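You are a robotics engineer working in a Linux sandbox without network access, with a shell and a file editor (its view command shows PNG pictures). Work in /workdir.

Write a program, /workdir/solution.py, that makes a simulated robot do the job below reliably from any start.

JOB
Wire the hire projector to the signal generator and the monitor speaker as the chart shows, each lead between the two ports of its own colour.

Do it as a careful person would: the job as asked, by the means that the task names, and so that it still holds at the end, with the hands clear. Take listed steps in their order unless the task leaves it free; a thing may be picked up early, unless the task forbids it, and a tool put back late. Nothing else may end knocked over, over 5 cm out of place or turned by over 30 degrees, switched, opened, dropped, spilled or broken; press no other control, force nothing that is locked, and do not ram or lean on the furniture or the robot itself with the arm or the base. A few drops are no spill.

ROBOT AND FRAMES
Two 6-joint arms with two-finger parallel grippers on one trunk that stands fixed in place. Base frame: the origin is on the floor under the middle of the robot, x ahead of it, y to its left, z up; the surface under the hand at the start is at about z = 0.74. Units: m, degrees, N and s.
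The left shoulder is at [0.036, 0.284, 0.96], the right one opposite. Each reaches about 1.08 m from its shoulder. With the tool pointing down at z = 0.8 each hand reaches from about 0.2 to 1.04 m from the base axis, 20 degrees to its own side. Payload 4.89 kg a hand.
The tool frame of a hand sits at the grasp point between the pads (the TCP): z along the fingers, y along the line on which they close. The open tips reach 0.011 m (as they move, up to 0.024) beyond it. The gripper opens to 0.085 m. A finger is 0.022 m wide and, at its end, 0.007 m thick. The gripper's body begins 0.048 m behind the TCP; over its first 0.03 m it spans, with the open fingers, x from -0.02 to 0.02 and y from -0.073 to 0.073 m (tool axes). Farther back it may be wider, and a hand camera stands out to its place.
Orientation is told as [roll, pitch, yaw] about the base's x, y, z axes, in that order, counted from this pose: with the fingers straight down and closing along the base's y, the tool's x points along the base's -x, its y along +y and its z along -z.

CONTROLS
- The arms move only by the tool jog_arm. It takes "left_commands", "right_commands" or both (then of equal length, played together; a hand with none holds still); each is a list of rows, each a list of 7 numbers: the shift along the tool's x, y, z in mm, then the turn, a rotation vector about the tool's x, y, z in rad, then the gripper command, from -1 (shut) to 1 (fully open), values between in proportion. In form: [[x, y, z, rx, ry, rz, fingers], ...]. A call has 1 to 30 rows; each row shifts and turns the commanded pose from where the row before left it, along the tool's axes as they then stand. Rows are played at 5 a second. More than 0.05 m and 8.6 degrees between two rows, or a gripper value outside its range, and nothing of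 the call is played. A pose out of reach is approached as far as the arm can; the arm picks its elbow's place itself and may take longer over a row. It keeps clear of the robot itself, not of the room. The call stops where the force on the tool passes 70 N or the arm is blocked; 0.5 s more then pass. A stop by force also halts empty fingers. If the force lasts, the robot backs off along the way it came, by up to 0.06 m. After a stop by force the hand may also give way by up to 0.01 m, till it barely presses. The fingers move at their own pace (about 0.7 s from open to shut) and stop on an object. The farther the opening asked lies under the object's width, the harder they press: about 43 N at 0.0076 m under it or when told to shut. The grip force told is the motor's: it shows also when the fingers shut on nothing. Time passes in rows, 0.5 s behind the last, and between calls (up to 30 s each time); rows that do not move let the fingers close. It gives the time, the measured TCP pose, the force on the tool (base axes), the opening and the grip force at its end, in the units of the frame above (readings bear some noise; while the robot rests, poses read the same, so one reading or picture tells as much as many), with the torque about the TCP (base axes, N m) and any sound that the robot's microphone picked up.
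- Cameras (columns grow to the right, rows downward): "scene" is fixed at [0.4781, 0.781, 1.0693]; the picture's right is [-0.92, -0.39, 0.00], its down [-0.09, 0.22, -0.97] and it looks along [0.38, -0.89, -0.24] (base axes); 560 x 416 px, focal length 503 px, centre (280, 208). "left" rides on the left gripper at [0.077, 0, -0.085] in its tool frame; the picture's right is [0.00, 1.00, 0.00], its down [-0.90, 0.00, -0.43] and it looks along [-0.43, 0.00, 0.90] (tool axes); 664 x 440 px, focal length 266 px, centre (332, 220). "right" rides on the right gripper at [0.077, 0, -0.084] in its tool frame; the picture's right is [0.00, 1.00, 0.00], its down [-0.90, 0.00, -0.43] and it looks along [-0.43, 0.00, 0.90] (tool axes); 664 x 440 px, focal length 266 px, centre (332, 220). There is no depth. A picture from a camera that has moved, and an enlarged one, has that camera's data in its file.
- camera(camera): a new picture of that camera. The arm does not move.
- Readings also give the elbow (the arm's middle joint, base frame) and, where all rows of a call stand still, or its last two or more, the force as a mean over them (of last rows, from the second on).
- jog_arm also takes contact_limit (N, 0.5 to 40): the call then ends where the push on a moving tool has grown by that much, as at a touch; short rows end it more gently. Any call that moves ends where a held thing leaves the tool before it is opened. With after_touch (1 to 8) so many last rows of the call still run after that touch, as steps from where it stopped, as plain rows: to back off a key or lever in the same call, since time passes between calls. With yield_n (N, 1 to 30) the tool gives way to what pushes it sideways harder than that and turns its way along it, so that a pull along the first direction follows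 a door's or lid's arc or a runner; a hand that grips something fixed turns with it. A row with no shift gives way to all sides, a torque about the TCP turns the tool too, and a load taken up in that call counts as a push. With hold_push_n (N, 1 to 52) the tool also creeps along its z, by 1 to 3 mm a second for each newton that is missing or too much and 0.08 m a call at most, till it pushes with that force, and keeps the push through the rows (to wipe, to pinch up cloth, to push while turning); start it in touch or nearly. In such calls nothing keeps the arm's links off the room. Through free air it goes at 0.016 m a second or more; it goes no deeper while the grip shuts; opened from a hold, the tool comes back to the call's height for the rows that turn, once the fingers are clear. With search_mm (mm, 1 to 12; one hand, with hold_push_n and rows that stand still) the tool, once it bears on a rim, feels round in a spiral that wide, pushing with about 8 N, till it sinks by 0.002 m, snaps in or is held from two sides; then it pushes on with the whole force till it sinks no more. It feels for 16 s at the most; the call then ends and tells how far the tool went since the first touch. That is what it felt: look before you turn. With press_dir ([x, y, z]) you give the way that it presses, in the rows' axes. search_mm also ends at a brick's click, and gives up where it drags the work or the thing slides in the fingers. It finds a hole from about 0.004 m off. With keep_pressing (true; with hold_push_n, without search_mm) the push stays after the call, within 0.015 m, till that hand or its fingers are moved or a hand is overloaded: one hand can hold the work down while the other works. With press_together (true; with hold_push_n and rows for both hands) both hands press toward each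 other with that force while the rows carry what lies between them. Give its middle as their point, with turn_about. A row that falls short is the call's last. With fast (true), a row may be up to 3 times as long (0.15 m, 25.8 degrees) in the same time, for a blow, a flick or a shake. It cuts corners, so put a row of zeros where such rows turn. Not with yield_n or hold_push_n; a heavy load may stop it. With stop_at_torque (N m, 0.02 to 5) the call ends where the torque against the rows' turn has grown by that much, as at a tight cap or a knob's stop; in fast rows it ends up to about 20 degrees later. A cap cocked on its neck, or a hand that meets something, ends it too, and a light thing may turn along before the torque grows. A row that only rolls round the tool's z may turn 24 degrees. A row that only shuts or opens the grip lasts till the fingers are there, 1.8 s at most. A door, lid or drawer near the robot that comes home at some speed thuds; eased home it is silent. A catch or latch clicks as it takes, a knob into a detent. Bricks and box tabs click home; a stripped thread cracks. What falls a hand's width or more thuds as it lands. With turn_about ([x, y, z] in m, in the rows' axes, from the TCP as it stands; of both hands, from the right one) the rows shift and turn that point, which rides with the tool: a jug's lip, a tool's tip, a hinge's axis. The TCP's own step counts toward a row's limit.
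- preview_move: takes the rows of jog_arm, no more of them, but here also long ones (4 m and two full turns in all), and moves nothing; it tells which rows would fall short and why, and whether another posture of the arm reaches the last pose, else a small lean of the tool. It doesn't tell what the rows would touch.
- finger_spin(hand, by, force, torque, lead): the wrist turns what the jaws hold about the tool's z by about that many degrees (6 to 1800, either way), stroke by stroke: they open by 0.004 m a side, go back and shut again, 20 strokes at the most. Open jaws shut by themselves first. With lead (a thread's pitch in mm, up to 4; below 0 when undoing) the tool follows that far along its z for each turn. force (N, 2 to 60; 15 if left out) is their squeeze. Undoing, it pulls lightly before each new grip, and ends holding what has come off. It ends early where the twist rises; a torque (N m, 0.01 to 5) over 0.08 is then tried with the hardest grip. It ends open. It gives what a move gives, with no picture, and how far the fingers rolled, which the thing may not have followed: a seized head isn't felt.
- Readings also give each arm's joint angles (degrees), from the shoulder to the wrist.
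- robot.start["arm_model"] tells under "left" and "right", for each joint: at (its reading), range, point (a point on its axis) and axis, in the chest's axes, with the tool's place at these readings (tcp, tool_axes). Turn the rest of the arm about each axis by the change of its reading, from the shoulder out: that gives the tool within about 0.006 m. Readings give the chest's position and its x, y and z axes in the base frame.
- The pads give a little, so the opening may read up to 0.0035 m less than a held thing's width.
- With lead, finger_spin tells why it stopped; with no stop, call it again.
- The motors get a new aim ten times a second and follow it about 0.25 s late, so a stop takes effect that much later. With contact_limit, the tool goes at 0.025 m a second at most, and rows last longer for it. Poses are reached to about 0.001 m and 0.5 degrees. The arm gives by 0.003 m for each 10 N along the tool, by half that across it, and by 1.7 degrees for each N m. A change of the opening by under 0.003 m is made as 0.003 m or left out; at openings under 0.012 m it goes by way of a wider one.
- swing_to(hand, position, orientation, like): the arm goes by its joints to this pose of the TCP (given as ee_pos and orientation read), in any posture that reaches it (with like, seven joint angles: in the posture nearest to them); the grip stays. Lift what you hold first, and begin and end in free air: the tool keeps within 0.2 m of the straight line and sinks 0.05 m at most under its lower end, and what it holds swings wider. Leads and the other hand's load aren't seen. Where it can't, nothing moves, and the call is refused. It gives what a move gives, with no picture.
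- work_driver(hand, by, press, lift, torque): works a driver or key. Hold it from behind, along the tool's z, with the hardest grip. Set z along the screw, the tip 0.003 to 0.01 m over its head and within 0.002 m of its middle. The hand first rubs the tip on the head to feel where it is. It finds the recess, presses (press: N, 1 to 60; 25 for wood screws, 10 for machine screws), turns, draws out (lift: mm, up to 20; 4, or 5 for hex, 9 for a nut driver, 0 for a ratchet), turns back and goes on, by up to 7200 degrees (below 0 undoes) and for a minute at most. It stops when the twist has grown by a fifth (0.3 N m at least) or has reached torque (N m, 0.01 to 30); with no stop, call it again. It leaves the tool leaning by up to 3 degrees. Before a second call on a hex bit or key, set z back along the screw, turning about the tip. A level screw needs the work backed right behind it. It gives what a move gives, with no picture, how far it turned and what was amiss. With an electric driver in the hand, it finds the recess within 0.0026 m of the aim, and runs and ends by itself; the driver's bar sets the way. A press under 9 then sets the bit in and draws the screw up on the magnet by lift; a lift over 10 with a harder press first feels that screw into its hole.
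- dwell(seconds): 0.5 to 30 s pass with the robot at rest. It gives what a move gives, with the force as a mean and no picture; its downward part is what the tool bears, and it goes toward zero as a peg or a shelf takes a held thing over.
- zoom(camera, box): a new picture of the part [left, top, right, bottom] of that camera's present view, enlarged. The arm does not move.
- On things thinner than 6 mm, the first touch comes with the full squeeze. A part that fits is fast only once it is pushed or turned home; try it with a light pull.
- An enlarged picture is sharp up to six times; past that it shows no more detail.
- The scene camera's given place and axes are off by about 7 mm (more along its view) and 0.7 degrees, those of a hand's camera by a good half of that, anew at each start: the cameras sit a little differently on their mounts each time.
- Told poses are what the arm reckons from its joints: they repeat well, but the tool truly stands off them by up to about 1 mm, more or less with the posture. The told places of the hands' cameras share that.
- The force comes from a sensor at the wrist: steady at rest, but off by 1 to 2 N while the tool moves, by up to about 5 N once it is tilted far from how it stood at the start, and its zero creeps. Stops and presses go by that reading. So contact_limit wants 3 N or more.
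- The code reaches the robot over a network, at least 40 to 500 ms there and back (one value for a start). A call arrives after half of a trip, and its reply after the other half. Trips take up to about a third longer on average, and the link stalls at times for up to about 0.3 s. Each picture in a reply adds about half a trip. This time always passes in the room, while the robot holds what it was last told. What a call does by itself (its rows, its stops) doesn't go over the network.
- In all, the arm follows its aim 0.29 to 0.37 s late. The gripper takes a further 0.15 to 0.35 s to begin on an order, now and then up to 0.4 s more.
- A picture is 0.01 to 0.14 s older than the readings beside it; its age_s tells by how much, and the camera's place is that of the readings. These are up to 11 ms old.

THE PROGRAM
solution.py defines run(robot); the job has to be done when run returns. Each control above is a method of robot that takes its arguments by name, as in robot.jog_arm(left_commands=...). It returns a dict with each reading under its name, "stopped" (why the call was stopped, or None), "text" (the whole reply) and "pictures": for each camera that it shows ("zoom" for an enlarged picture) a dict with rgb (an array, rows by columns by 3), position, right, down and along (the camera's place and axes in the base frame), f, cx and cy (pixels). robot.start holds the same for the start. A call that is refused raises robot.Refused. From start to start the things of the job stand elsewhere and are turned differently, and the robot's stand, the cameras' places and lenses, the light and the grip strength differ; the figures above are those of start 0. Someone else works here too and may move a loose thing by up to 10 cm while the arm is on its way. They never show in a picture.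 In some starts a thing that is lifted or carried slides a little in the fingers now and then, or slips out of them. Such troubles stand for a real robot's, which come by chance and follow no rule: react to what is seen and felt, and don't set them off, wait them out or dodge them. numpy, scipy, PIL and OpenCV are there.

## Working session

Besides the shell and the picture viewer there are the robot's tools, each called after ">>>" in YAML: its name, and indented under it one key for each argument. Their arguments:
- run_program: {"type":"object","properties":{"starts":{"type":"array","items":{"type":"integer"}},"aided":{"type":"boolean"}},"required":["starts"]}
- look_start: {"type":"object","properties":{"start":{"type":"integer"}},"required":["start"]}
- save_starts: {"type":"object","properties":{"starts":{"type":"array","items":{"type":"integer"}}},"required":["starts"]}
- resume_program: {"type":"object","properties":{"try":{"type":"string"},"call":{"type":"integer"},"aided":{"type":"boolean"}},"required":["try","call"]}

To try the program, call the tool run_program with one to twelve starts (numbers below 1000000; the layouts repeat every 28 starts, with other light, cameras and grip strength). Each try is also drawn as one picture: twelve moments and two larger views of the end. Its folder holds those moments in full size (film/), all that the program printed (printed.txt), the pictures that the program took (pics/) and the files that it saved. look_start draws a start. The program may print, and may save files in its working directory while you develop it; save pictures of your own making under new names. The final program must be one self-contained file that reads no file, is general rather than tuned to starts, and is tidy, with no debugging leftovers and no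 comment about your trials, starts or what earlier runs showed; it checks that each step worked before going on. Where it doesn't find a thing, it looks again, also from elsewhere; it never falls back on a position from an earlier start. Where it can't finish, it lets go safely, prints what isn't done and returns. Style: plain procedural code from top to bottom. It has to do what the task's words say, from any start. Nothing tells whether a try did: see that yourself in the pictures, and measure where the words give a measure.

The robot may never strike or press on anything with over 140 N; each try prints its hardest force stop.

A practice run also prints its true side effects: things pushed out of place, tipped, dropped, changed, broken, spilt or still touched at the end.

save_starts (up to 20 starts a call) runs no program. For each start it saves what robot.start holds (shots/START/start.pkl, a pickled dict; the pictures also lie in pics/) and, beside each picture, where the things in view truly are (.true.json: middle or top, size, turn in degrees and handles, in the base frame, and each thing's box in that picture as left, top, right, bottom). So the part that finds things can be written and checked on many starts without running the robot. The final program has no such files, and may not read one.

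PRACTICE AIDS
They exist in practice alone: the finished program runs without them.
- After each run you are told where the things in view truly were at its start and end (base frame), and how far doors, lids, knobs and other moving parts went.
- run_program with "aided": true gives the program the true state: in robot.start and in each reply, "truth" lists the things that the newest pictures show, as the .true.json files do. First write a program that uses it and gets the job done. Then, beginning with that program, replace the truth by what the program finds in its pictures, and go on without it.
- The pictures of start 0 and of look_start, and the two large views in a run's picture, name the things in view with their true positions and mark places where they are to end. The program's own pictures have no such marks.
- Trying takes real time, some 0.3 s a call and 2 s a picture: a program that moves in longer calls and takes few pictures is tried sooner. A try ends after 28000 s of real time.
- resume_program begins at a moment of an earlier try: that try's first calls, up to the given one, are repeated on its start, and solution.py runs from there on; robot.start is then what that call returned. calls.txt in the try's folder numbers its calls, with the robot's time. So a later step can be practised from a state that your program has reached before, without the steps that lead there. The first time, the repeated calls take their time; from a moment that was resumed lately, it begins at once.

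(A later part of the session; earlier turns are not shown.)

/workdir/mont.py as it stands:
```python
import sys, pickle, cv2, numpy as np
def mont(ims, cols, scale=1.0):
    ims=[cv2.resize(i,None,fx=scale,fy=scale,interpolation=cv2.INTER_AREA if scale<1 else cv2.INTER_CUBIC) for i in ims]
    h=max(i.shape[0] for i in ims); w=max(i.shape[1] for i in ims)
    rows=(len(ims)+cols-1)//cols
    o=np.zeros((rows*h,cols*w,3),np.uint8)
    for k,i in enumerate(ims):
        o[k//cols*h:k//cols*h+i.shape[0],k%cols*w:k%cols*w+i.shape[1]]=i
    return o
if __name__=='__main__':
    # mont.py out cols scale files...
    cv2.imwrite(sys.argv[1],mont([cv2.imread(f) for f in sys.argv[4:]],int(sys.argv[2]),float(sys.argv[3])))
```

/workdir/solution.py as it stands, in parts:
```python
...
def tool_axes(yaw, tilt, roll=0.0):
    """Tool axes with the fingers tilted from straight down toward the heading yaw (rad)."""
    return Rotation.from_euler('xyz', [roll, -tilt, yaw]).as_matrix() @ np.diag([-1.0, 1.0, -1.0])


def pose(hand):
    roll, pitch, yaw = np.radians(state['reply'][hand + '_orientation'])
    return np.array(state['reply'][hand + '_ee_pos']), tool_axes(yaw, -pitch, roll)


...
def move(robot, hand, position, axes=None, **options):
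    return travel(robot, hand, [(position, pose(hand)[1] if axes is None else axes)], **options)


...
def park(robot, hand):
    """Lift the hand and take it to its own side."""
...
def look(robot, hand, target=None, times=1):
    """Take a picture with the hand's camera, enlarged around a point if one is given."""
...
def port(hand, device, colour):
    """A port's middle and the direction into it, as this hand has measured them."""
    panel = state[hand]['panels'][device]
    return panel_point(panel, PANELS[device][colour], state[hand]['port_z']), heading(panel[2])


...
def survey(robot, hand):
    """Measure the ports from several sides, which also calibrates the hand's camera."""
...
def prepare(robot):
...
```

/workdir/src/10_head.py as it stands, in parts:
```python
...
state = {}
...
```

```bash
cd /workdir; d=$(ls -d runs/* | tail -1); cat $d/log.txt | cut -c1-330; python3 mont.py v/a.png 4 0.6 $(ls $d/pics/*zoom.png | tail -16)
```

```text
[22] survey left 43 0.06988 [-0.5231  3.1033  3.2323 -2.909   0.9069  5.6371] 0.782 {'projector': array([ 0.8785,  0.1532, -0.0003]), 'generator': array([0.8706, 0.4006, 0.049 ]), 'speaker': array([ 0.8777, -0.2116,  0.    ])}
[27] touch [0.8024, 0.2278, 0.7655] [0.2, -14.9, -20.2] F [-1.1, -1.6, 1.0] gap 0.0333 ['stopped in row 5 (left hand): the force on the tool changed by as much as was asked; the commanded pose now li']
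[29] shut [0.8026, 0.228, 0.7665] [0.2, -14.9, -20.2] F [-1.1, -1.5, 0.8] gap 0.0206 
[31] home [0.8537 0.2956 0.8025]
[35] err (0, 0.002) [-13.6959  -0.8009   2.7   ]
[37]   in [-5.9959 -0.1009  0.7   ] [-1.2 -1.9  0.8] [  0.  -14.8   3. ]
[41] err (0, -0.002) [-13.6959  -0.4009  -2.2   ]
[43]   in [-6.5959 -0.6009 -0.2   ] [-2.1 -1.2  3.1] [  0.1 -15.1   2.5]
[46] err (0.002, 0) [-14.0959   1.6991   0.6   ]
[48]   in [-7.8959  1.2991 -0.1   ] [-1.9 -1.2  0.3] [  0. -15.   3.]
[52] err (0, 0.0035) [-14.5959  -0.6009   3.5   ]
[54]   in [-7.5959 -0.5009  3.5   ] [-2.5 -0.7  0.6] [  0. -15.   3.]
[68] search [0.8502, 0.2952, 0.803] [1.1, -13.2, 2.3] F [-0.9, -0.6, 0.2] gap 0.0206 ['the left tool went since the first touch: [0.004, 0.0, -0.0031]', 'stopped in row 2 (left hand): it sank and bears again, or is held from two sides; the commanded pose is now th']
[68]      [-3.4959 -0.4009  0.5   ]
[72] err (0, -0.0035) [-14.1959  -0.8009  -4.5   ]
[74]   in [-7.6959 -0.4009 -3.2   ] [-1.7 -1.4  0.4] [ -0.1 -15.2   3. ]
[84] search [0.8487, 0.294, 0.8026] [1.0, -14.0, 3.1] F [-2.1, -0.5, 1.2] gap 0.0206 ['the left tool went since the first touch: [0.0027, -0.0011, 0.0033]', 'stopped in row 2 (left hand): it sank and bears again, or is held from two sides; the commanded pose is now th']
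[84]      [-4.9959 -1.6009  0.1   ]
[91]   step [-6.6 -0.4 -0.2] [-1.  -1.1  0.9] -15.2 
[92]   step [-6.4 -0.4 -0.1] [-5.4 -0.5  1.5] -15 
[94]   step [-6.  -0.4 -0.1] [-6.9 -1.8  1.7] -14.9 
[95]   step [-5.6 -0.7 -0.1] [-8.  -1.8  1.8] -14.9 
[96]   step [-5.1 -0.6 -0.3] [-8.3 -1.4  1.3] -14.7 
[97]   step [-5.  -0.6 -0.2] [-12.5  -0.8   2.4] -14.5 
[98]   step [-4.9 -0.6 -0.2] [-12.4  -1.2   2.4] -14.5 
[99]   step [-3.9 -0.6  0. ] [-12.4  -2.    2.5] -14.5 
[100]   step [-3.7 -0.6  0.1] [-14.4  -1.9   2.7] -14.4 
[102]   step [-3.4 -0.5 -0.1] [-15.6  -0.5   3.3] -14.3 
[103]   step [-2.8 -0.6  0.2] [-18.4  -1.    3.7] -14.2 
[104]   step [-2.7 -0.6  0.2] [-20.3  -0.9   3.9] -14.1 
[105]   step [-2.6 -0.6  0.2] [-22.8  -1.9   4.2] -14 
[106]   step [ 0.9 -0.5  0.2] [-12.9  -0.9   2.9] -14.4 
[107]   step [ 1.6 -0.2  0.1] [-12.5  -0.8   3.2] -14.5 
[108]   step [ 1.7 -0.2  0.2] [-15.2  -2.1   4.3] -14.4 
[110]   step [ 1.7 -0.3  0.2] [-20.3  -1.1   4.6] -14.4 
[111]   step [ 1.7 -0.3  0.2] [-20.3  -1.1   4.7] -14.3 
[112]   step [ 1.8 -0.3  0.2] [-25.3  -0.4   5.3] -14.3 
[113]   step [ 2.4 -0.6  0.3] [-27.   -1.8   5.9] -14.1 
[114]   step [ 2.4 -0.6  0.3] [-28.1  -1.6   5.9] -14 
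[115]   step [ 2.5 -0.7  0.3] [-32.6  -0.7   6.2] -13.9 
[116]   step [ 2.6 -0.6  0.3] [-34.7  -1.8   6.8] -13.7 
[118]   step [ 2.7 -0.7  0.3] [-36.8  -0.2   6.5] -13.5 
[119]   step [ 2.9 -0.6  0.2] [-39.1  -1.3   7.3] -13.3 
[120]   step [ 2.9 -0.6  0.2] [-39.   -1.5   7.1] -13.3 
[129] touch [0.7774, 0.1309, 0.7661] [0.1, -14.6, 12.2] F [-0.9, -0.8, 1.8] gap 0.0241 ['stopped in row 4 (left hand): the force on the tool changed by as much as was asked; the commanded pose now li']
[132] shut [0.7773, 0.131, 0.7669] [0.1, -14.6, 12.2] F [-0.7, -1.2, 0.8] gap 0.0123 
[133] home [0.8486 0.3995 0.8029]
[138] err (0, 0.002) [-16.8977  -1.0759   2.3   ]
[140]   in [-5.1977 -0.5759  1.7   ] [ 2.1 -2.   0.2] [  0.1 -15.3   2.7]
[144] err (0, -0.002) [-17.0977  -0.8759  -1.7   ]
[146]   in [-9.8977 -0.5759 -1.8   ] [-1.9 -2.2  0.7] [  0.5 -15.    2.6]
[149] err (0.002, 0) [-17.4977   1.2241   0.3   ]
[151]   in [-9.7977  1.0241 -0.2   ] [-1.9 -1.8  0.4] [  0.5 -15.1   2.7]
[155] err (0, 0.0035) [-17.2977  -0.6759   3.8   ]
[157]   in [-6.3977 -1.0759  3.    ] [-0.4 -2.2 -0.2] [  0.4 -15.    3.1]
[170] search [0.847, 0.3976, 0.8046] [1.7, -14.3, 3.3] F [-1.8, -1.2, 0.8] gap 0.0119 ['the left tool went since the first touch: [0.0042, -0.0008, -0.0013]', 'stopped in row 2 (left hand): it sank and bears again, or is held from two sides; the commanded pose is now th']
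[170]      [-1.5977 -1.8759  1.7   ]
[174] err (0, -0.0035) [-16.8977  -0.9759  -4.8   ]
[176]   in [-9.3977 -0.0759 -3.1   ] [-1.9 -2.2  0.7] [ -0.1 -15.3   2.9]
[182] search [0.8467, 0.3982, 0.8047] [1.0, -14.5, 2.9] F [-2.9, -1.8, 0.9] gap 0.0119 ['the left tool went since the first touch: [0.0074, -0.0011, 0.0049]', 'stopped in row 2 (left hand): it sank and bears again, or is held from two sides; the commanded pose is now th']
[182]      [-1.8977 -1.2759  1.8   ]
[190]   step [-8.1 -0.7  1. ] [-4.2 -3.6  2.4] -15.2 
[191]   step [-8.  -0.8  1.2] [-9.4 -3.3  3.4] -15 
[192]   step [-8.  -0.8  1.2] [-9.2 -3.   3.5] -15 
[193]   step [-7.9 -0.7  1.2] [-12.   -4.4   4.3] -14.8 
[194]   step [-7.8 -0.8  1.3] [-13.7  -2.8   4.1] -14.7 
[195]   step [-4.6 -1.   1.7] [-6.2 -3.7  3.4] -15.2 
[197]   step [-4.3 -1.   1.8] [-8.5 -2.9  3.2] -15 
[198]   step [-2.8 -0.7  1.6] [-6.7 -3.8  3.2] -15.1 
[199]   step [-1.9 -0.8  1.6] [-7.9 -2.8  2.9] -15.1 
[200]   step [-1.9 -0.8  1.6] [-9.5 -2.9  3.3] -15.1 
[201]   step [-1.8 -0.8  1.7] [-12.3  -3.5   3.7] -14.9 
[202]   step [-1.7 -0.8  1.8] [-16.5  -3.4   4.5] -14.7 
[203]   step [-1.7 -0.8  1.7] [-16.8  -3.5   4.3] -14.7 
[204]   step [-0.7 -0.3  1. ] [-16.1  -3.4   4.9] -14.7 
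[206]   step [-0.6 -0.4  1. ] [-16.3  -3.3   5. ] -14.7 
[207]   step [ 0.3 -0.4  1. ] [-18.2  -2.9   5.3] -14.6 
[208]   step [ 0.4 -0.4  1.1] [-20.6  -2.6   4.5] -14.5 
[209]   step [ 1.3 -0.2  0.6] [-20.7  -2.6   4.8] -14.5 
[210]   step [2.7 0.2 0.8] [-18.4  -3.2   4.3] -14.5 
[211]   step [3.7 0.4 0.9] [-18.3  -2.9   4.1] -14.5 
[212]   step [4.7 0.3 0.7] [-17.7  -2.5   3.6] -14.5 
[214]   step [5.6 0.3 0.5] [-18.9  -2.7   4.1] -14.5 
[215]   step [5.6 0.3 0.5] [-18.4  -2.8   3.9] -14.5 
[216]   step [5.8 0.3 0.5] [-21.1  -2.6   4.3] -14.5 
[217]   step [7.1 0.8 0.3] [-21.9  -1.6   3.8] -14.3 
[218]   step [7.1 0.9 0.2] [-22.   -1.3   3.7] -14.3 
```

View /workdir/v/a.png

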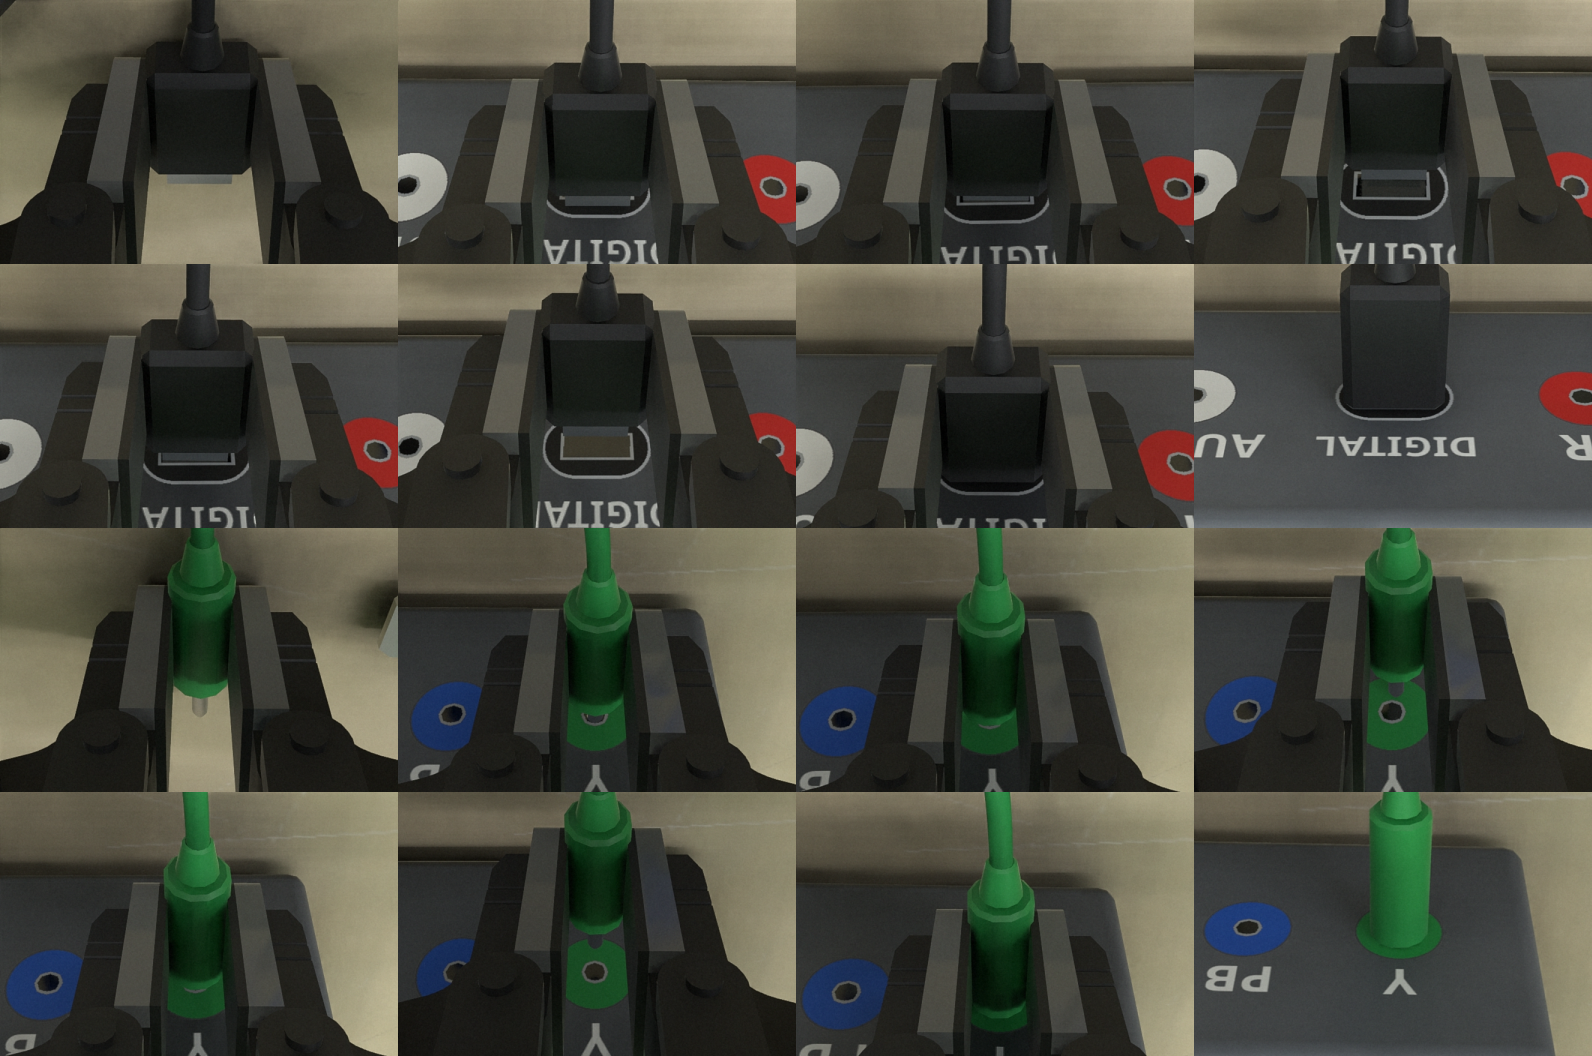

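```bash
cd /workdir; ls; ls src runs; cat src/10_head.py src/20_motion.py
```

```text
base.py
mont.py
pics
runs
shots
solution.py
src
start0
t_ba.py
t_ba2.py
t_coarse.py
t_dim.py
t_face.py
tools.py
v
runs:
003_start1
004_start1
005_start0
005_start19
005_start22
005_start24
005_start25
005_start27
005_start5
005_start7
006_start0
006_start1
006_start19
006_start24
007_start1
008_start25

src:
10_head.py
20_motion.py
30_camera.py
40_ports.py
dbg.py
exp1.py
"""Wire the projector to the signal generator and the speaker, each lead between the ports of its colour.

The hand cameras find the ports and are calibrated on them. Then each plug is found on the table,
gripped from above, carried to its port, pushed home and checked.
"""
import cv2
import numpy as np
from scipy.optimize import least_squares
from scipy.spatial.transform import Rotation

# The equipment, in m. Ports are listed by their distance from the panel's first port, to the right.
PANELS = {
    'generator': {'green': 0.0, 'blue': 0.032, 'red': 0.064, 'black': 0.104, 'white': 0.147},
    'projector': {'green': 0.0, 'blue': 0.032, 'red': 0.064, 'black': 0.104, 'yellow': 0.144,
                  'white': 0.180, 'orange': 0.218},
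    'speaker': {'orange': 0.0},
}
# Each case: its left and right end along the panel, its depth and its height.
CASES = {'generator': (-0.028, 0.178, 0.14, 0.08), 'projector': (-0.029, 0.247, 0.15, 0.097),
         'speaker': (-0.07, 0.07, 0.14, 0.19)}
LEADS = {'green': ('generator', 'projector'), 'blue': ('generator', 'projector'),
         'black': ('generator', 'projector'), 'red': ('generator', 'projector'),
         'white': ('generator', 'projector'), 'orange': ('projector', 'speaker')}
HUES = {'green': (85, 175), 'blue': (200, 260), 'red': (-25, 11), 'orange': (11, 36), 'yellow': (36, 65)}
PORT_HEIGHT = 0.042
PLUG_RADIUS = 0.006
PLUG_HALF_LENGTH = 0.015

# The robot.
TABLE_Z = 0.74
SIDE = {'left': 1, 'right': -1}
ARM_LENGTH, WRIST_OFFSET, WRIST_LINK, WRIST_TO_TCP = 0.817, 0.134, 0.1, 0.242
OPEN = 0.085
UP = np.array([0.0, 0.0, 1.0])

state = {}


class Trouble(Exception):
    """A step did not work; the message says what was seen or felt."""


# ---------------------------------------------------------------- moving

def unit(v):
    return v / np.linalg.norm(v)


def heading(yaw):
    return np.array([np.cos(yaw), np.sin(yaw), 0.0])


def tool_axes(yaw, tilt, roll=0.0):
    """Tool axes with the fingers tilted from straight down toward the heading yaw (rad)."""
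    return Rotation.from_euler('xyz', [roll, -tilt, yaw]).as_matrix() @ np.diag([-1.0, 1.0, -1.0])


def pose(hand):
    roll, pitch, yaw = np.radians(state['reply'][hand + '_orientation'])
    return np.array(state['reply'][hand + '_ee_pos']), tool_axes(yaw, -pitch, roll)


def reading(hand, name):
    return np.array(state['reply'][hand + '_' + name])


def play(robot, hand, rows, **options):
    """Play rows of shifts and turns with the hand's present opening; tell why they stopped, if they did."""
    fingers = float(np.clip(2 * state[hand]['opening'] / OPEN - 1, -1, 1))
    rows = [[float(v) for v in row] + [fingers] for row in rows]
    for first in range(0, len(rows), 30):
        state['reply'] = robot.jog_arm(**{hand + '_commands': rows[first:first + 30]}, **options)
        if state['reply']['stopped']:
            return state['reply']['stopped']
    return None


def travel(robot, hand, path, step=0.045, **options):
    """Go in straight lines through a list of (position, axes)."""
    position, axes = pose(hand)
    rows = []
    for goal, goal_axes in path:
        turn = Rotation.from_matrix(axes.T @ goal_axes).as_rotvec()
        count = int(max(np.linalg.norm(goal - position) / step, np.linalg.norm(turn) / 0.14)) + 1
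        for k in range(count):
            now = axes @ Rotation.from_rotvec(turn * k / count).as_matrix()
            rows.append(np.r_[now.T @ (goal - position) * 1000, turn] / count)
        position, axes = goal, goal_axes
    return play(robot, hand, rows, **options)


def move(robot, hand, position, axes=None, **options):
    return travel(robot, hand, [(position, pose(hand)[1] if axes is None else axes)], **options)


def set_opening(robot, hand, opening):
    state[hand]['opening'] = opening
    play(robot, hand, [np.zeros(6)])


def spare_reach(hand, position, axes):
    """How much farther the arm could stretch with its tool at this pose."""
    shoulder = np.add(state['reply']['chest position'], state['arm_model'][hand]['point'][0])
    wrist = position - axes[:, 2] * WRIST_TO_TCP - shoulder
    pan = np.arctan2(wrist[1], wrist[0]) + SIDE[hand] * np.arcsin(min(WRIST_OFFSET / np.hypot(*wrist[:2]), 1))
    joint = wrist - WRIST_LINK * unit(np.cross(axes[:, 2], np.cross(UP, heading(pan))))
    return ARM_LENGTH - np.hypot(joint @ heading(pan), joint[2])


def park(robot, hand):
    """Lift the hand and take it to its own side."""
    position, axes = pose(hand)
    rest = np.array([0.55, SIDE[hand] * 0.5, TABLE_Z + 0.3])
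    if np.linalg.norm(position - rest) > 0.01:
        above = np.array([min(position[0], 0.78), position[1], max(position[2], TABLE_Z + 0.2)])
        travel(robot, hand, [(above, axes), (rest, tool_axes(0, 0))])
```

```bash
cd /workdir; cat src/30_camera.py src/40_ports.py src/dbg.py src/exp1.py; cat mont.py tools.py
```

```text
# ---------------------------------------------------------------- cameras

def corrected(raw, error):
    """A picture with the camera's mounting error (shift and turn, in its own axes) taken out."""
    axes = np.array([raw['right'], raw['down'], raw['along']])
    return {'rgb': raw['rgb'], 'f': raw['f'], 'centre': np.array([raw['cx'], raw['cy']]), 'raw': raw,
            'position': raw['position'] + axes.T @ error[:3],
            'axes': Rotation.from_rotvec(error[3:]).as_matrix() @ axes}


def project(view, points):
    local = (points - view['position']) @ view['axes'].T
    return view['centre'] + view['f'] * local[..., :2] / np.maximum(local[..., 2:], 0.01)


def on_plane(view, pixels, point, normal):
    """Where the lines of sight through these pixels meet a plane."""
    rays = ((pixels - view['centre']) / view['f']) @ view['axes'][:2] + view['axes'][2]
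    return view['position'] + rays * ((point - view['position']) @ normal / (rays @ normal))[..., None]


def in_picture(view, points, margin=0):
    pixels = project(view, points)
    return np.all((pixels > margin) & (pixels < np.array(view['rgb'].shape[1::-1]) - margin), axis=-1)


def sample(view, image, points):
    """The values of an image of this view at a two-dimensional array of points."""
    pixels = (project(view, points) - 0.5).astype(np.float32)
    return cv2.remap(image, pixels[..., 0], pixels[..., 1], cv2.INTER_LINEAR, borderMode=cv2.BORDER_REPLICATE)


def camera_at(hand, position, axes):
    """The hand's camera as it would stand with the tool at this pose."""
    lens = state[hand]['lens']
    right, down, along = lens['axes'] @ axes.T
    raw = dict(lens['raw'], position=position + axes @ lens['position'], right=right, down=down, along=along)
    return corrected(raw, state[hand]['error'])


def facing(hand, target, axes, distance):
    """The tool position from which the camera has the target in the middle of its picture."""
    view = camera_at(hand, np.zeros(3), axes)
    return target - view['axes'][2] * distance - view['position']


def look(robot, hand, target=None, times=1):
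    """Take a picture with the hand's camera, enlarged around a point if one is given."""
    if target is None:
        return corrected(robot.camera(camera=hand)['pictures'][hand], state[hand]['error'])
    view = camera_at(hand, *pose(hand))
    half = view['centre'] / times
    middle = np.clip(project(view, target), half, 2 * view['centre'] - half)
    box = [int(round(v)) for v in np.r_[middle - half, middle + half]]
    return corrected(robot.zoom(camera=hand, box=box)['pictures']['zoom'], state[hand]['error'])


def blur(image, sigma):
    return cv2.GaussianBlur(image.astype(np.float32), (0, 0), sigma)


def ramp(value, low, high):
    return np.clip((value - low) / (high - low), 0, 1)


def hue_offset(hue, colour):
    """How many degrees a hue lies outside the colour's range; below zero inside it."""
    low, high = HUES[colour]
    return np.abs((hue - (low + high) / 2 + 180) % 360 - 180) - (high - low) / 2


# ---------------------------------------------------------------- finding the ports

def panel_point(panel, distance, height):
    x, y, yaw = panel
    return np.array([x + distance * np.sin(yaw), y - distance * np.cos(yaw), height])


def port(hand, device, colour):
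    """A port's middle and the direction into it, as this hand has measured them."""
    panel = state[hand]['panels'][device]
    return panel_point(panel, PANELS[device][colour], state[hand]['port_z']), heading(panel[2])


def coloured_discs(view):
    """Upright coloured discs of a port's size at a port's height, as (colour, middle)."""
    hue, saturation, value = cv2.split(cv2.cvtColor(blur(view['rgb'], 0.6) / 255, cv2.COLOR_RGB2HSV))
    found = []
    for colour in HUES:
        for least in (0.3, 0.45, 0.6, 0.72):
            mask = (hue_offset(hue, colour) < 0) & (saturation > least) & (value > 0.06)
            for outline in cv2.findContours(mask.astype(np.uint8), cv2.RETR_EXTERNAL, cv2.CHAIN_APPROX_NONE)[0]:
                pixels = outline[:, 0] + 0.5
                if len(pixels) < 12:
                    continue
                middle = on_plane(view, pixels.mean(0), UP * (TABLE_Z + PORT_HEIGHT), UP)
                if not 0.1 < middle[0] - view['position'][0] < 0.6:
                    continue
                rim = on_plane(view, pixels, middle, heading(0))
                radii = np.linalg.norm(rim - rim.mean(0), axis=1)
                known = any(c == colour and np.linalg.norm(m - middle) < 0.01 for c, m in found)
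                if 0.0068 < radii.mean() < 0.0115 and radii.std() < 0.0014 and not known:
                    found.append((colour, middle))
    return found


def rough_panels(view):
    """Sort the discs into panels: for each device seen, the middles of its ports by colour."""
    discs = coloured_discs(view)
    panels = {}
    for device in ('projector', 'generator', 'speaker'):
        ports, best = PANELS[device], {}
        for colour, middle in discs:
            if colour not in ports:
                continue
            row = {}
            for other, place in discs:
                gap = ports.get(other, 9) - ports[colour]
                if (abs(place[1] - middle[1] + gap) < 0.005 + 0.08 * abs(gap)
                        and abs(place[0] - middle[0]) < 0.006 + 0.2 * abs(gap)):
                    row[other] = place
            if device == 'speaker':
                end = panels.get('projector', {}).get('yellow')
                fits = end is not None and middle[1] < end[1] - 0.14 and abs(middle[0] - end[0]) < 0.11
            else:
                fits = len(row) >= 3 and ('yellow' in row) == (device == 'projector')
                fits = fits and (device == 'projector' or 'projector' in panels)
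            if fits and len(row) > len(best):
                best = row
        if best:
            panels[device] = best
            discs = [(c, m) for c, m in discs if m is not best.get(c)]
    return panels


def find_hole(view, middle, inward, colour, reach):
    """Match a port's opening near where it is expected; give its middle, or None if it doesn't show."""
    if not in_picture(view, middle, 15):
        return None
    cell, across = 0.0002, np.cross(UP, inward)
    half = np.array([50, 25] if colour == 'black' else [24, 24])
    spread = int(reach / cell)
    wide, high = np.meshgrid(*[np.arange(-n, n + 1) * cell for n in half])
    if colour == 'black':
        pattern = np.exp(-(np.maximum(np.abs(wide) - 0.0081, np.abs(high) - 0.0033) / 0.0005) ** 2)
    else:
        pattern = ramp(np.hypot(wide, high), 0.0019, 0.0025)
    wide, high = np.meshgrid(*[np.arange(-n, n + 1) * cell for n in half + spread])
    rgb = view['rgb'].astype(np.float32)
    patch = np.log(sample(view, rgb, middle + wide[..., None] * across + high[..., None] * UP).max(2) + 10)
    match = cv2.matchTemplate(blur(patch, 1.5) - blur(patch, 8), blur(pattern, 1.5) - blur(pattern, 8),
                              cv2.TM_CCOEFF_NORMED)
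    i, j = np.array(np.unravel_index(match[1:-1, 1:-1].argmax(), match[1:-1, 1:-1].shape)) + 1
    if match[i, j] < (0.5 if colour == 'black' else 0.7):
        return None
    shift = [k - spread + np.clip((a - c) / min(2 * (a - 2 * b + c), -1e-9), -1, 1)
             for k, (a, b, c) in ((j, match[i, j - 1:j + 2]), (i, match[i - 1:i + 2, j]))]
    hole = middle + cell * (shift[0] * across + shift[1] * UP)
    if colour in HUES:
        ring = hole + 0.0045 * np.array([[UP, -UP, across, -across]])
        hue = cv2.cvtColor(sample(view, rgb, ring) / 255, cv2.COLOR_RGB2HSV)[0, :, 0]
        if np.median(hue_offset(hue, colour)) > 15:
            return None
    return hole


def sight_ports(hand, view, reach):
    """All ports that show in a picture, as (picture, device, colour, pixel, weight)."""
    sightings = []
    for device in state[hand]['panels']:
        for colour in PANELS[device]:
            hole = find_hole(view, *port(hand, device, colour), colour, reach)
            if hole is not None:
                sightings.append((view['raw'], device, colour, project(view, hole), 1.0))
    return sightings


def adjust(hand, sightings):
    """Fit the camera's mounting error and the panels' places to all sightings; give the median misfit."""
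    devices = list(state[hand]['panels'])
    start = np.r_[state[hand]['error'], state[hand]['port_z'], np.ravel(list(state[hand]['panels'].values()))]
    pictures = {id(raw): raw for raw, *_ in sightings}

    def misfits(x):
        views = {key: corrected(raw, x[:6]) for key, raw in pictures.items()}
        panels = dict(zip(devices, x[7:].reshape(-1, 3)))
        parts = [x[:6] / [0.05, 0.05, 0.08, 0.08, 0.08, 0.08], x[9::3] / 0.5, (x[6:] - start[6:])]
        for raw, device, colour, pixel, weight in sightings:
            view, point = views[id(raw)], panel_point(panels[device], PANELS[device][colour], x[6])
            scale = 1000 * (point - view['position']) @ view['axes'][2] / view['f']
            parts.append((project(view, point) - pixel) * scale * weight)
        return np.concatenate(parts)

    fit = least_squares(misfits, start, x_scale=0.01, loss='soft_l1', f_scale=0.2)
    state[hand].update(error=fit.x[:6], port_z=fit.x[6], panels=dict(zip(devices, fit.x[7:].reshape(-1, 3))))
    return np.median(np.abs(fit.fun[-2 * len(sightings):])) / 1000


def locate_panels(robot, hand):
    """Look along the row of devices until this hand's two are seen; give the rough sightings."""
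    wanted = ('generator', 'projector') if hand == 'left' else ('projector', 'speaker')
    for x, y, z in ((0.7, 0.13, 0.18), (0.68, 0.25, 0.2), (0.68, 0.02, 0.2), (0.62, 0.13, 0.24), (0.74, 0.18, 0.15)):
        move(robot, hand, np.array([x, SIDE[hand] * y, TABLE_Z + z]), tool_axes(0, 0.56))
        view = look(robot, hand)
        panels = rough_panels(view)
        if all(device in panels for device in wanted):
            break
    else:
        raise Trouble('the %s hand does not see the ports of the %s and the %s' % (hand, *wanted))
    sightings, state[hand]['panels'] = [], {}
    for device, ports in panels.items():
        first = np.mean([middle[:2] + [0, PANELS[device][c]] for c, middle in ports.items()], axis=0)
        state[hand]['panels'][device] = np.r_[first, 0.0]
        sightings += [(view['raw'], device, c, project(view, middle), 0.2) for c, middle in ports.items()]
    return sightings


def survey(robot, hand):
    """Measure the ports from several sides, which also calibrates the hand's camera."""
    sightings = locate_panels(robot, hand)
    adjust(hand, sightings)
    near = ('projector', 'blue') if hand == 'left' else ('projector', 'black')
    far = ('generator', 'red') if hand == 'left' else ('speaker', 'orange')
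    plan = [(near, 0, 35, 0.2), (near, 35, 20, 0.2), (near, 0, 0, 0.22), (near, -35, 20, 0.2),
            (far, -25, 25, 0.22), (far, 25, 25, 0.22), (far, 0, 20, 0.19)]
    for number, (target, yaw, tilt, distance) in enumerate(plan):
        axes = tool_axes(*np.radians([yaw, tilt]))
        middle = port(hand, *target)[0]
        move(robot, hand, facing(hand, middle, axes, distance), axes)
        sightings += sight_ports(hand, look(robot, hand, middle, 2), 0.012 if number < 2 or number == 4 else 0.007)
        misfit = adjust(hand, sightings)
    if misfit > 0.0005 or len(sightings) < 25:
        raise Trouble('the pictures of the %s hand do not agree on the ports' % hand)
    debug('survey', hand, len(sightings), misfit * 1000, state[hand]['error'] * 1000, state[hand]['port_z'], state[hand]['panels'])


def prepare(robot):
    state.update(reply=robot.start, arm_model=robot.start['arm_model'])
    for hand in SIDE:
        raw, (position, axes) = robot.start['pictures'][hand], pose(hand)
        lens = {'raw': raw, 'position': axes.T @ (raw['position'] - position),
                'axes': np.array([raw['right'], raw['down'], raw['along']]) @ axes}
        state[hand] = {'lens': lens, 'error': np.zeros(6), 'opening': OPEN, 'port_z': TABLE_Z + PORT_HEIGHT}


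np.set_printoptions(precision=4, suppress=True, linewidth=200, legacy='1.25')
LOG = []


def debug(*words):
    text = ' '.join('%.4g' % w if isinstance(w, float) else str(w) for w in words)
    LOG.append('[%.0f] %s' % (state['reply']['time_s'], text))
    open('log.txt', 'a').write(LOG[-1] + '\n')


def say(tag, hand):
    r = state['reply']
    extra = [l[:110] for l in r['text'].split('\n') if not l.startswith(('left', 'right', 'chest', 'time_s'))]
    debug(tag, r[hand + '_ee_pos'], r[hand + '_orientation'], 'F', r[hand + '_force'], 'gap', r[hand + '_finger_gap'], extra or '')


def grab(robot, h, c, yaw, width):
    e = heading(np.radians(yaw)); R = tool_axes(np.radians(yaw), np.radians(15))
    q = np.array([c[0], c[1], 0.7646]) - e * 0.008
    state[h]['opening'] = width + 0.012
    travel(robot, h, [(q + UP * 0.1, R), (q + UP * 0.005, R)])
    move(robot, h, q - UP * 0.004, step=0.002, contact_limit=3); say('touch', h)
    move(robot, h, pose(h)[0] + UP * 0.0008)
    set_opening(robot, h, 0); say('shut', h)
    p0 = pose(h)[0]
    look(robot, h, p0 + e * 0.01 - UP * 0.018, 4)
    move(robot, h, p0 + UP * 0.06)
    return p0[2]

def run(robot):
    prepare(robot)
    park(robot, 'right')
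    survey(robot, 'left')
    h = 'left'
    for c, yaw, colour, width, pin in [((0.81, 0.225), -20, 'black', 0.021, 0.009), ((0.785, 0.133), 12, 'green', 0.012, 0.012)]:
        z = grab(robot, h, c, yaw, width)
        P, n = port(h, 'generator', colour); R = tool_axes(np.arctan2(n[1], n[0]), np.radians(15))
        home = np.r_[P[:2], z + 0.036] - n * 0.022
        d = [float(v) for v in R.T @ n]
        debug('home', home)
        move(robot, h, home - n * 0.06 + UP * 0.024, R)
        for err in [(0, 0.002), (0, -0.002), (0.002, 0), (0, 0.0035), (0, -0.0035)]:
            o = np.array([0, *err])
            move(robot, h, home + o - n * (pin + 0.005), R); move(robot, h, home + o - n * (pin + 0.005), R)
            debug('err', err, (pose(h)[0] - home) * 1000)
            move(robot, h, home + o, R, step=0.002, contact_limit=5); debug('  in', (pose(h)[0] - home) * 1000, reading(h, 'force'), reading(h, 'orientation'))
            if abs(err[1]) > 0.003:
                look(robot, h, home - UP * 0.018, 4)
                play(robot, h, [np.zeros(6)] * 2, hold_push_n=8, press_dir=d, search_mm=5); say('search', h); debug('    ', (pose(h)[0] - home) * 1000)
                look(robot, h, home - UP * 0.018, 4)
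            move(robot, h, pose(h)[0] - n * 0.015)
        move(robot, h, home - n * (pin + 0.005), R); move(robot, h, home - n * (pin + 0.005), R)
        look(robot, h, home - UP * 0.018, 4)
        move(robot, h, home, R, step=0.002, contact_limit=4)
        for k in range(26):
            play(robot, h, [np.r_[np.array(d) * 0.8, 0, 0, 0]])
            debug('  step', np.round((pose(h)[0] - home) * 1000, 1), reading(h, 'force'), reading(h, 'orientation')[1], state['reply'].get('sound', ''))
            if reading(h, 'force')[0] < -48: break
        look(robot, h, home - UP * 0.018, 4)
        set_opening(robot, h, width + 0.008)
        move(robot, h, pose(h)[0] - R[:, 2] * 0.08)
        look(robot, h, P, 6)
import sys, pickle, cv2, numpy as np
def mont(ims, cols, scale=1.0):
    ims=[cv2.resize(i,None,fx=scale,fy=scale,interpolation=cv2.INTER_AREA if scale<1 else cv2.INTER_CUBIC) for i in ims]
    h=max(i.shape[0] for i in ims); w=max(i.shape[1] for i in ims)
    rows=(len(ims)+cols-1)//cols
    o=np.zeros((rows*h,cols*w,3),np.uint8)
    for k,i in enumerate(ims):
        o[k//cols*h:k//cols*h+i.shape[0],k%cols*w:k%cols*w+i.shape[1]]=i
    return o
if __name__=='__main__':
    # mont.py out cols scale files...
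    cv2.imwrite(sys.argv[1],mont([cv2.imread(f) for f in sys.argv[4:]],int(sys.argv[2]),float(sys.argv[3])))
import json, cv2, numpy as np
def load(path):
    d=json.load(open(path[:-4]+'.json')); d={k:(np.array(v) if isinstance(v,list) else v) for k,v in d.items()}
    d['rgb']=cv2.imread(path)[:,:,::-1].copy(); return d
def ray(p,u,v):
    d=p['along']+p['right']*(u-p['cx'])/p['f']+p['down']*(v-p['cy'])/p['f']; return d/np.linalg.norm(d)
def tri(obs):
    A=np.zeros((3,3));b=np.zeros(3)
    for p,u,v in obs:
        d=ray(p,u,v);M=np.eye(3)-np.outer(d,d);A+=M;b+=M@p['position']
    return np.linalg.solve(A,b)
def onplane(p,u,v,ax,val):
    d=ray(p,u,v);return p['position']+d*(val-p['position'][ax])/d[ax]
def proj(p,x):
    d=np.asarray(x)-p['position']; z=d@p['along']
    return np.stack([p['cx']+p['f']*(d@p['right'])/z,p['cy']+p['f']*(d@p['down'])/z],-1)
```

View /workdir/start0/pics/000_scene.png

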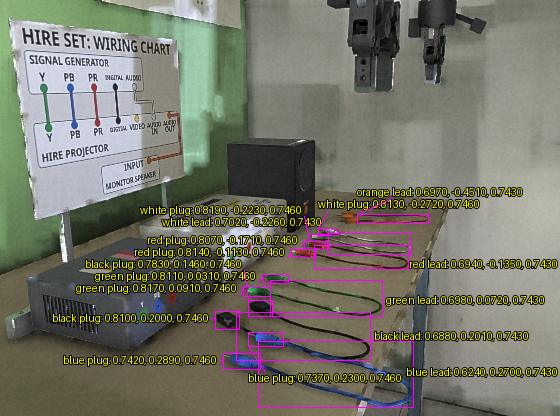

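```bash
cd /workdir; ls runs/005_start0/pics | head -50; cat shots/0/pics/000_scene.true.json | head -c 1500; ls v | head -80
```

```text
000_left.json
000_left.png
000_right.json
000_right.png
000_scene.json
000_scene.png
003_left.json
003_left.png
004_zoom.json
004_zoom.png
007_left.json
007_left.png
008_zoom.json
008_zoom.png
010_left.json
010_left.png
011_zoom.json
011_zoom.png
015_right.json
015_right.png
016_zoom.json
016_zoom.png
018_right.json
018_right.png
019_zoom.json
019_zoom.png
022_right.json
022_right.png
023_zoom.json
023_zoom.png
{"time_s": 0.0, "things": [{"name": "green lead", "centre": [0.698, 0.072, 0.743], "corners": [[0.787, 0.033, 0.746], [0.793, 0.093, 0.746], [0.633, 0.101, 0.742], [0.626, 0.055, 0.742]], "top_z": 0.746, "box": [270, 280, 382, 316]}, {"name": "green plug", "centre": [0.817, 0.091, 0.746], "size": [0.012, 0.012, 0.052], "yaw": -96.0, "tilt": 90, "foot_top_z": [0.74, 0.752], "box": [243, 286, 270, 296]}, {"name": "green plug", "centre": [0.811, 0.031, 0.746], "size": [0.012, 0.012, 0.052], "yaw": -96.0, "tilt": 90, "foot_top_z": [0.74, 0.752], "box": [262, 274, 288, 283]}, {"name": "blue lead", "centre": [0.624, 0.27, 0.743], "corners": [[0.713, 0.232, 0.746], [0.718, 0.292, 0.746], [0.557, 0.3, 0.741], [0.549, 0.257, 0.74]], "top_z": 0.746, "box": [258, 341, 413, 407]}, {"name": "blue plug", "centre": [0.742, 0.289, 0.746], "size": [0.012, 0.012, 0.052], "yaw": -95.0, "tilt": 90, "foot_top_z": [0.74, 0.753], "box": [223, 353, 260, 369]}, {"name": "blue plug", "centre": [0.737, 0.23, 0.746], "size": [0.012, 0.012, 0.052], "yaw": -95.0, "tilt": 90, "foot_top_z": [0.74, 0.752], "box": [248, 332, 283, 346]}, {"name": "red lead", "centre": [0.694, -0.135, 0.743], "corners": [[0.783, -0.17, 0.746], [0.79, -0.111, 0.746], [0.624, -0.108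, 0.742], [0.621, -0.155, 0.742]], "top_z": 0.746, "box": [314, 245, 408, 269]}, {"name": "red plug", "centre": [0.814, -0.113, 0.746], "size": [0.012, 0.012, 0.052], "yaw": -93.0, "tilt": 90, "foot_top_z": [0.74, 0.752], "box": [291, 249, 315, 257]}, a.png
b.png
cal2_0_left.pkl
cal2_0_right.pkl
cal2_19_left.pkl
cal2_19_right.pkl
cal2_1_left.pkl
cal2_1_right.pkl
cal2_24_left.pkl
cal2_24_right.pkl
cal_0_left.pkl
cal_0_right.pkl
cal_19_left.pkl
cal_19_right.pkl
cal_1_left.pkl
cal_1_right.pkl
cal_24_left.pkl
cal_24_right.pkl
```

```bash
cd /workdir; python mont.py v/a.png 2 1 runs/005_start0/pics/007_left.png runs/005_start0/pics/008_zoom.png runs/005_start22/pics/018_right.png runs/005_start22/pics/019_zoom.png
```

```text
(no output)
```

View /workdir/v/a.png

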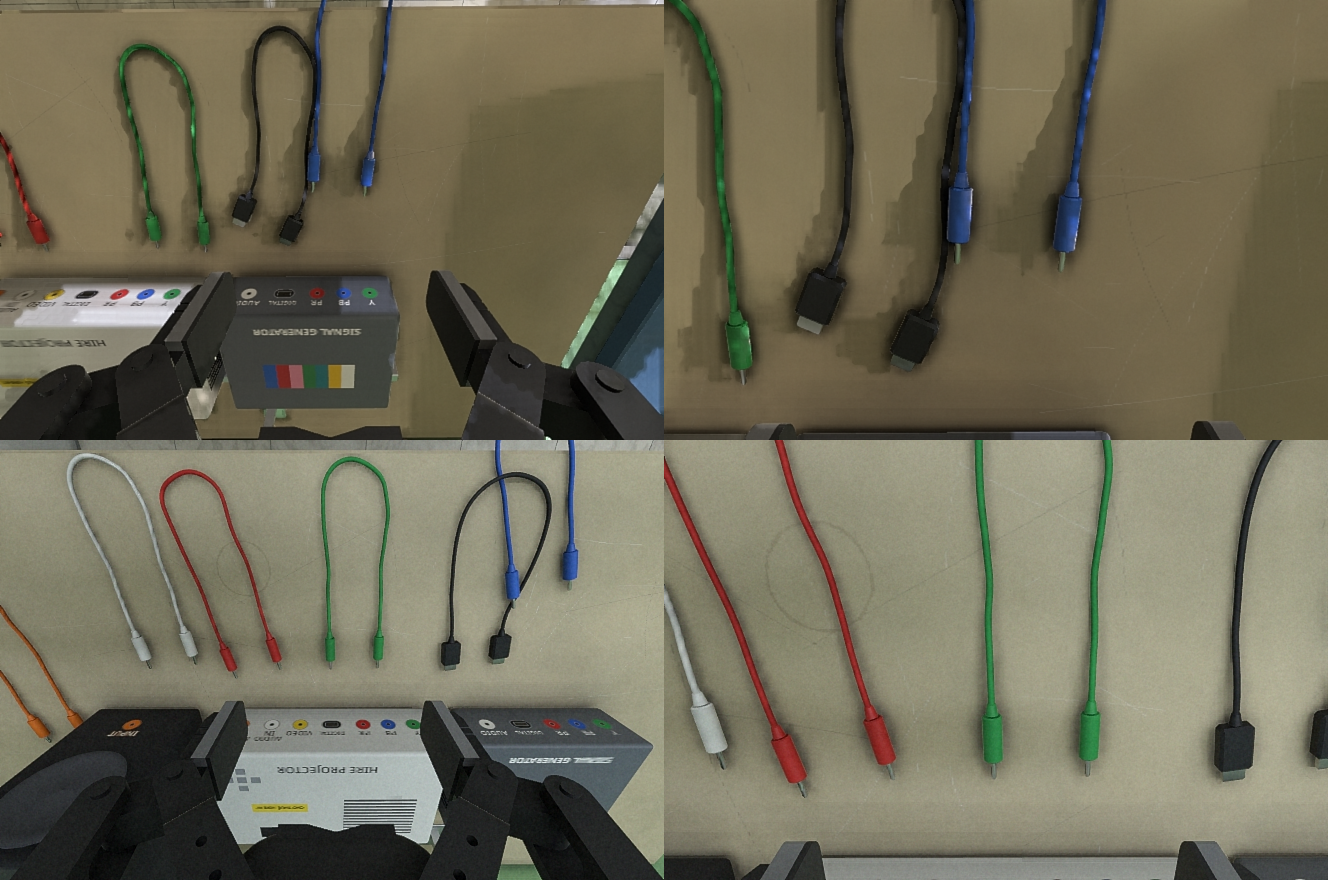

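```bash
cd /workdir; cat > src/exp2.py <<'EOF'


import pickle
def run(robot):
    prepare(robot)
    out = {'views': []}
    for hand, other in (('left', 'right'), ('right', 'left')):
        park(robot, other)
        try:
            survey(robot, hand)
        except Trouble as t:
            print(hand, t); continue
        y0 = port(hand, 'projector', 'green')[0][1]
        ys = (0.2, 0.0) if hand == 'left' else (-0.15, -0.33, -0.5)
        p, R = pose(hand)
        move(robot, hand, np.array([0.72, p[1], 0.96]), tool_axes(0, 0))
        for y in ys:
            move(robot, hand, np.array([0.755, y0 + y, 0.96]), tool_axes(0, 0))
            out['views'].append((hand, 1, look(robot, hand)))
            out['views'].append((hand, 2, look(robot, hand, np.array([0.765, y0 + y, 0.746]), 2)))
        out[hand] = dict(state[hand])
    out['arm_model'] = state['arm_model']; out['chest'] = state['reply']['chest position']
    for h, k, v in out['views']: v.pop('raw')
    pickle.dump(out, open('data.pkl', 'wb'))
EOF
cat src/10_head.py src/dbg.py src/[2-4]0_*.py src/exp2.py > solution.py
```

```text
(no output)
```

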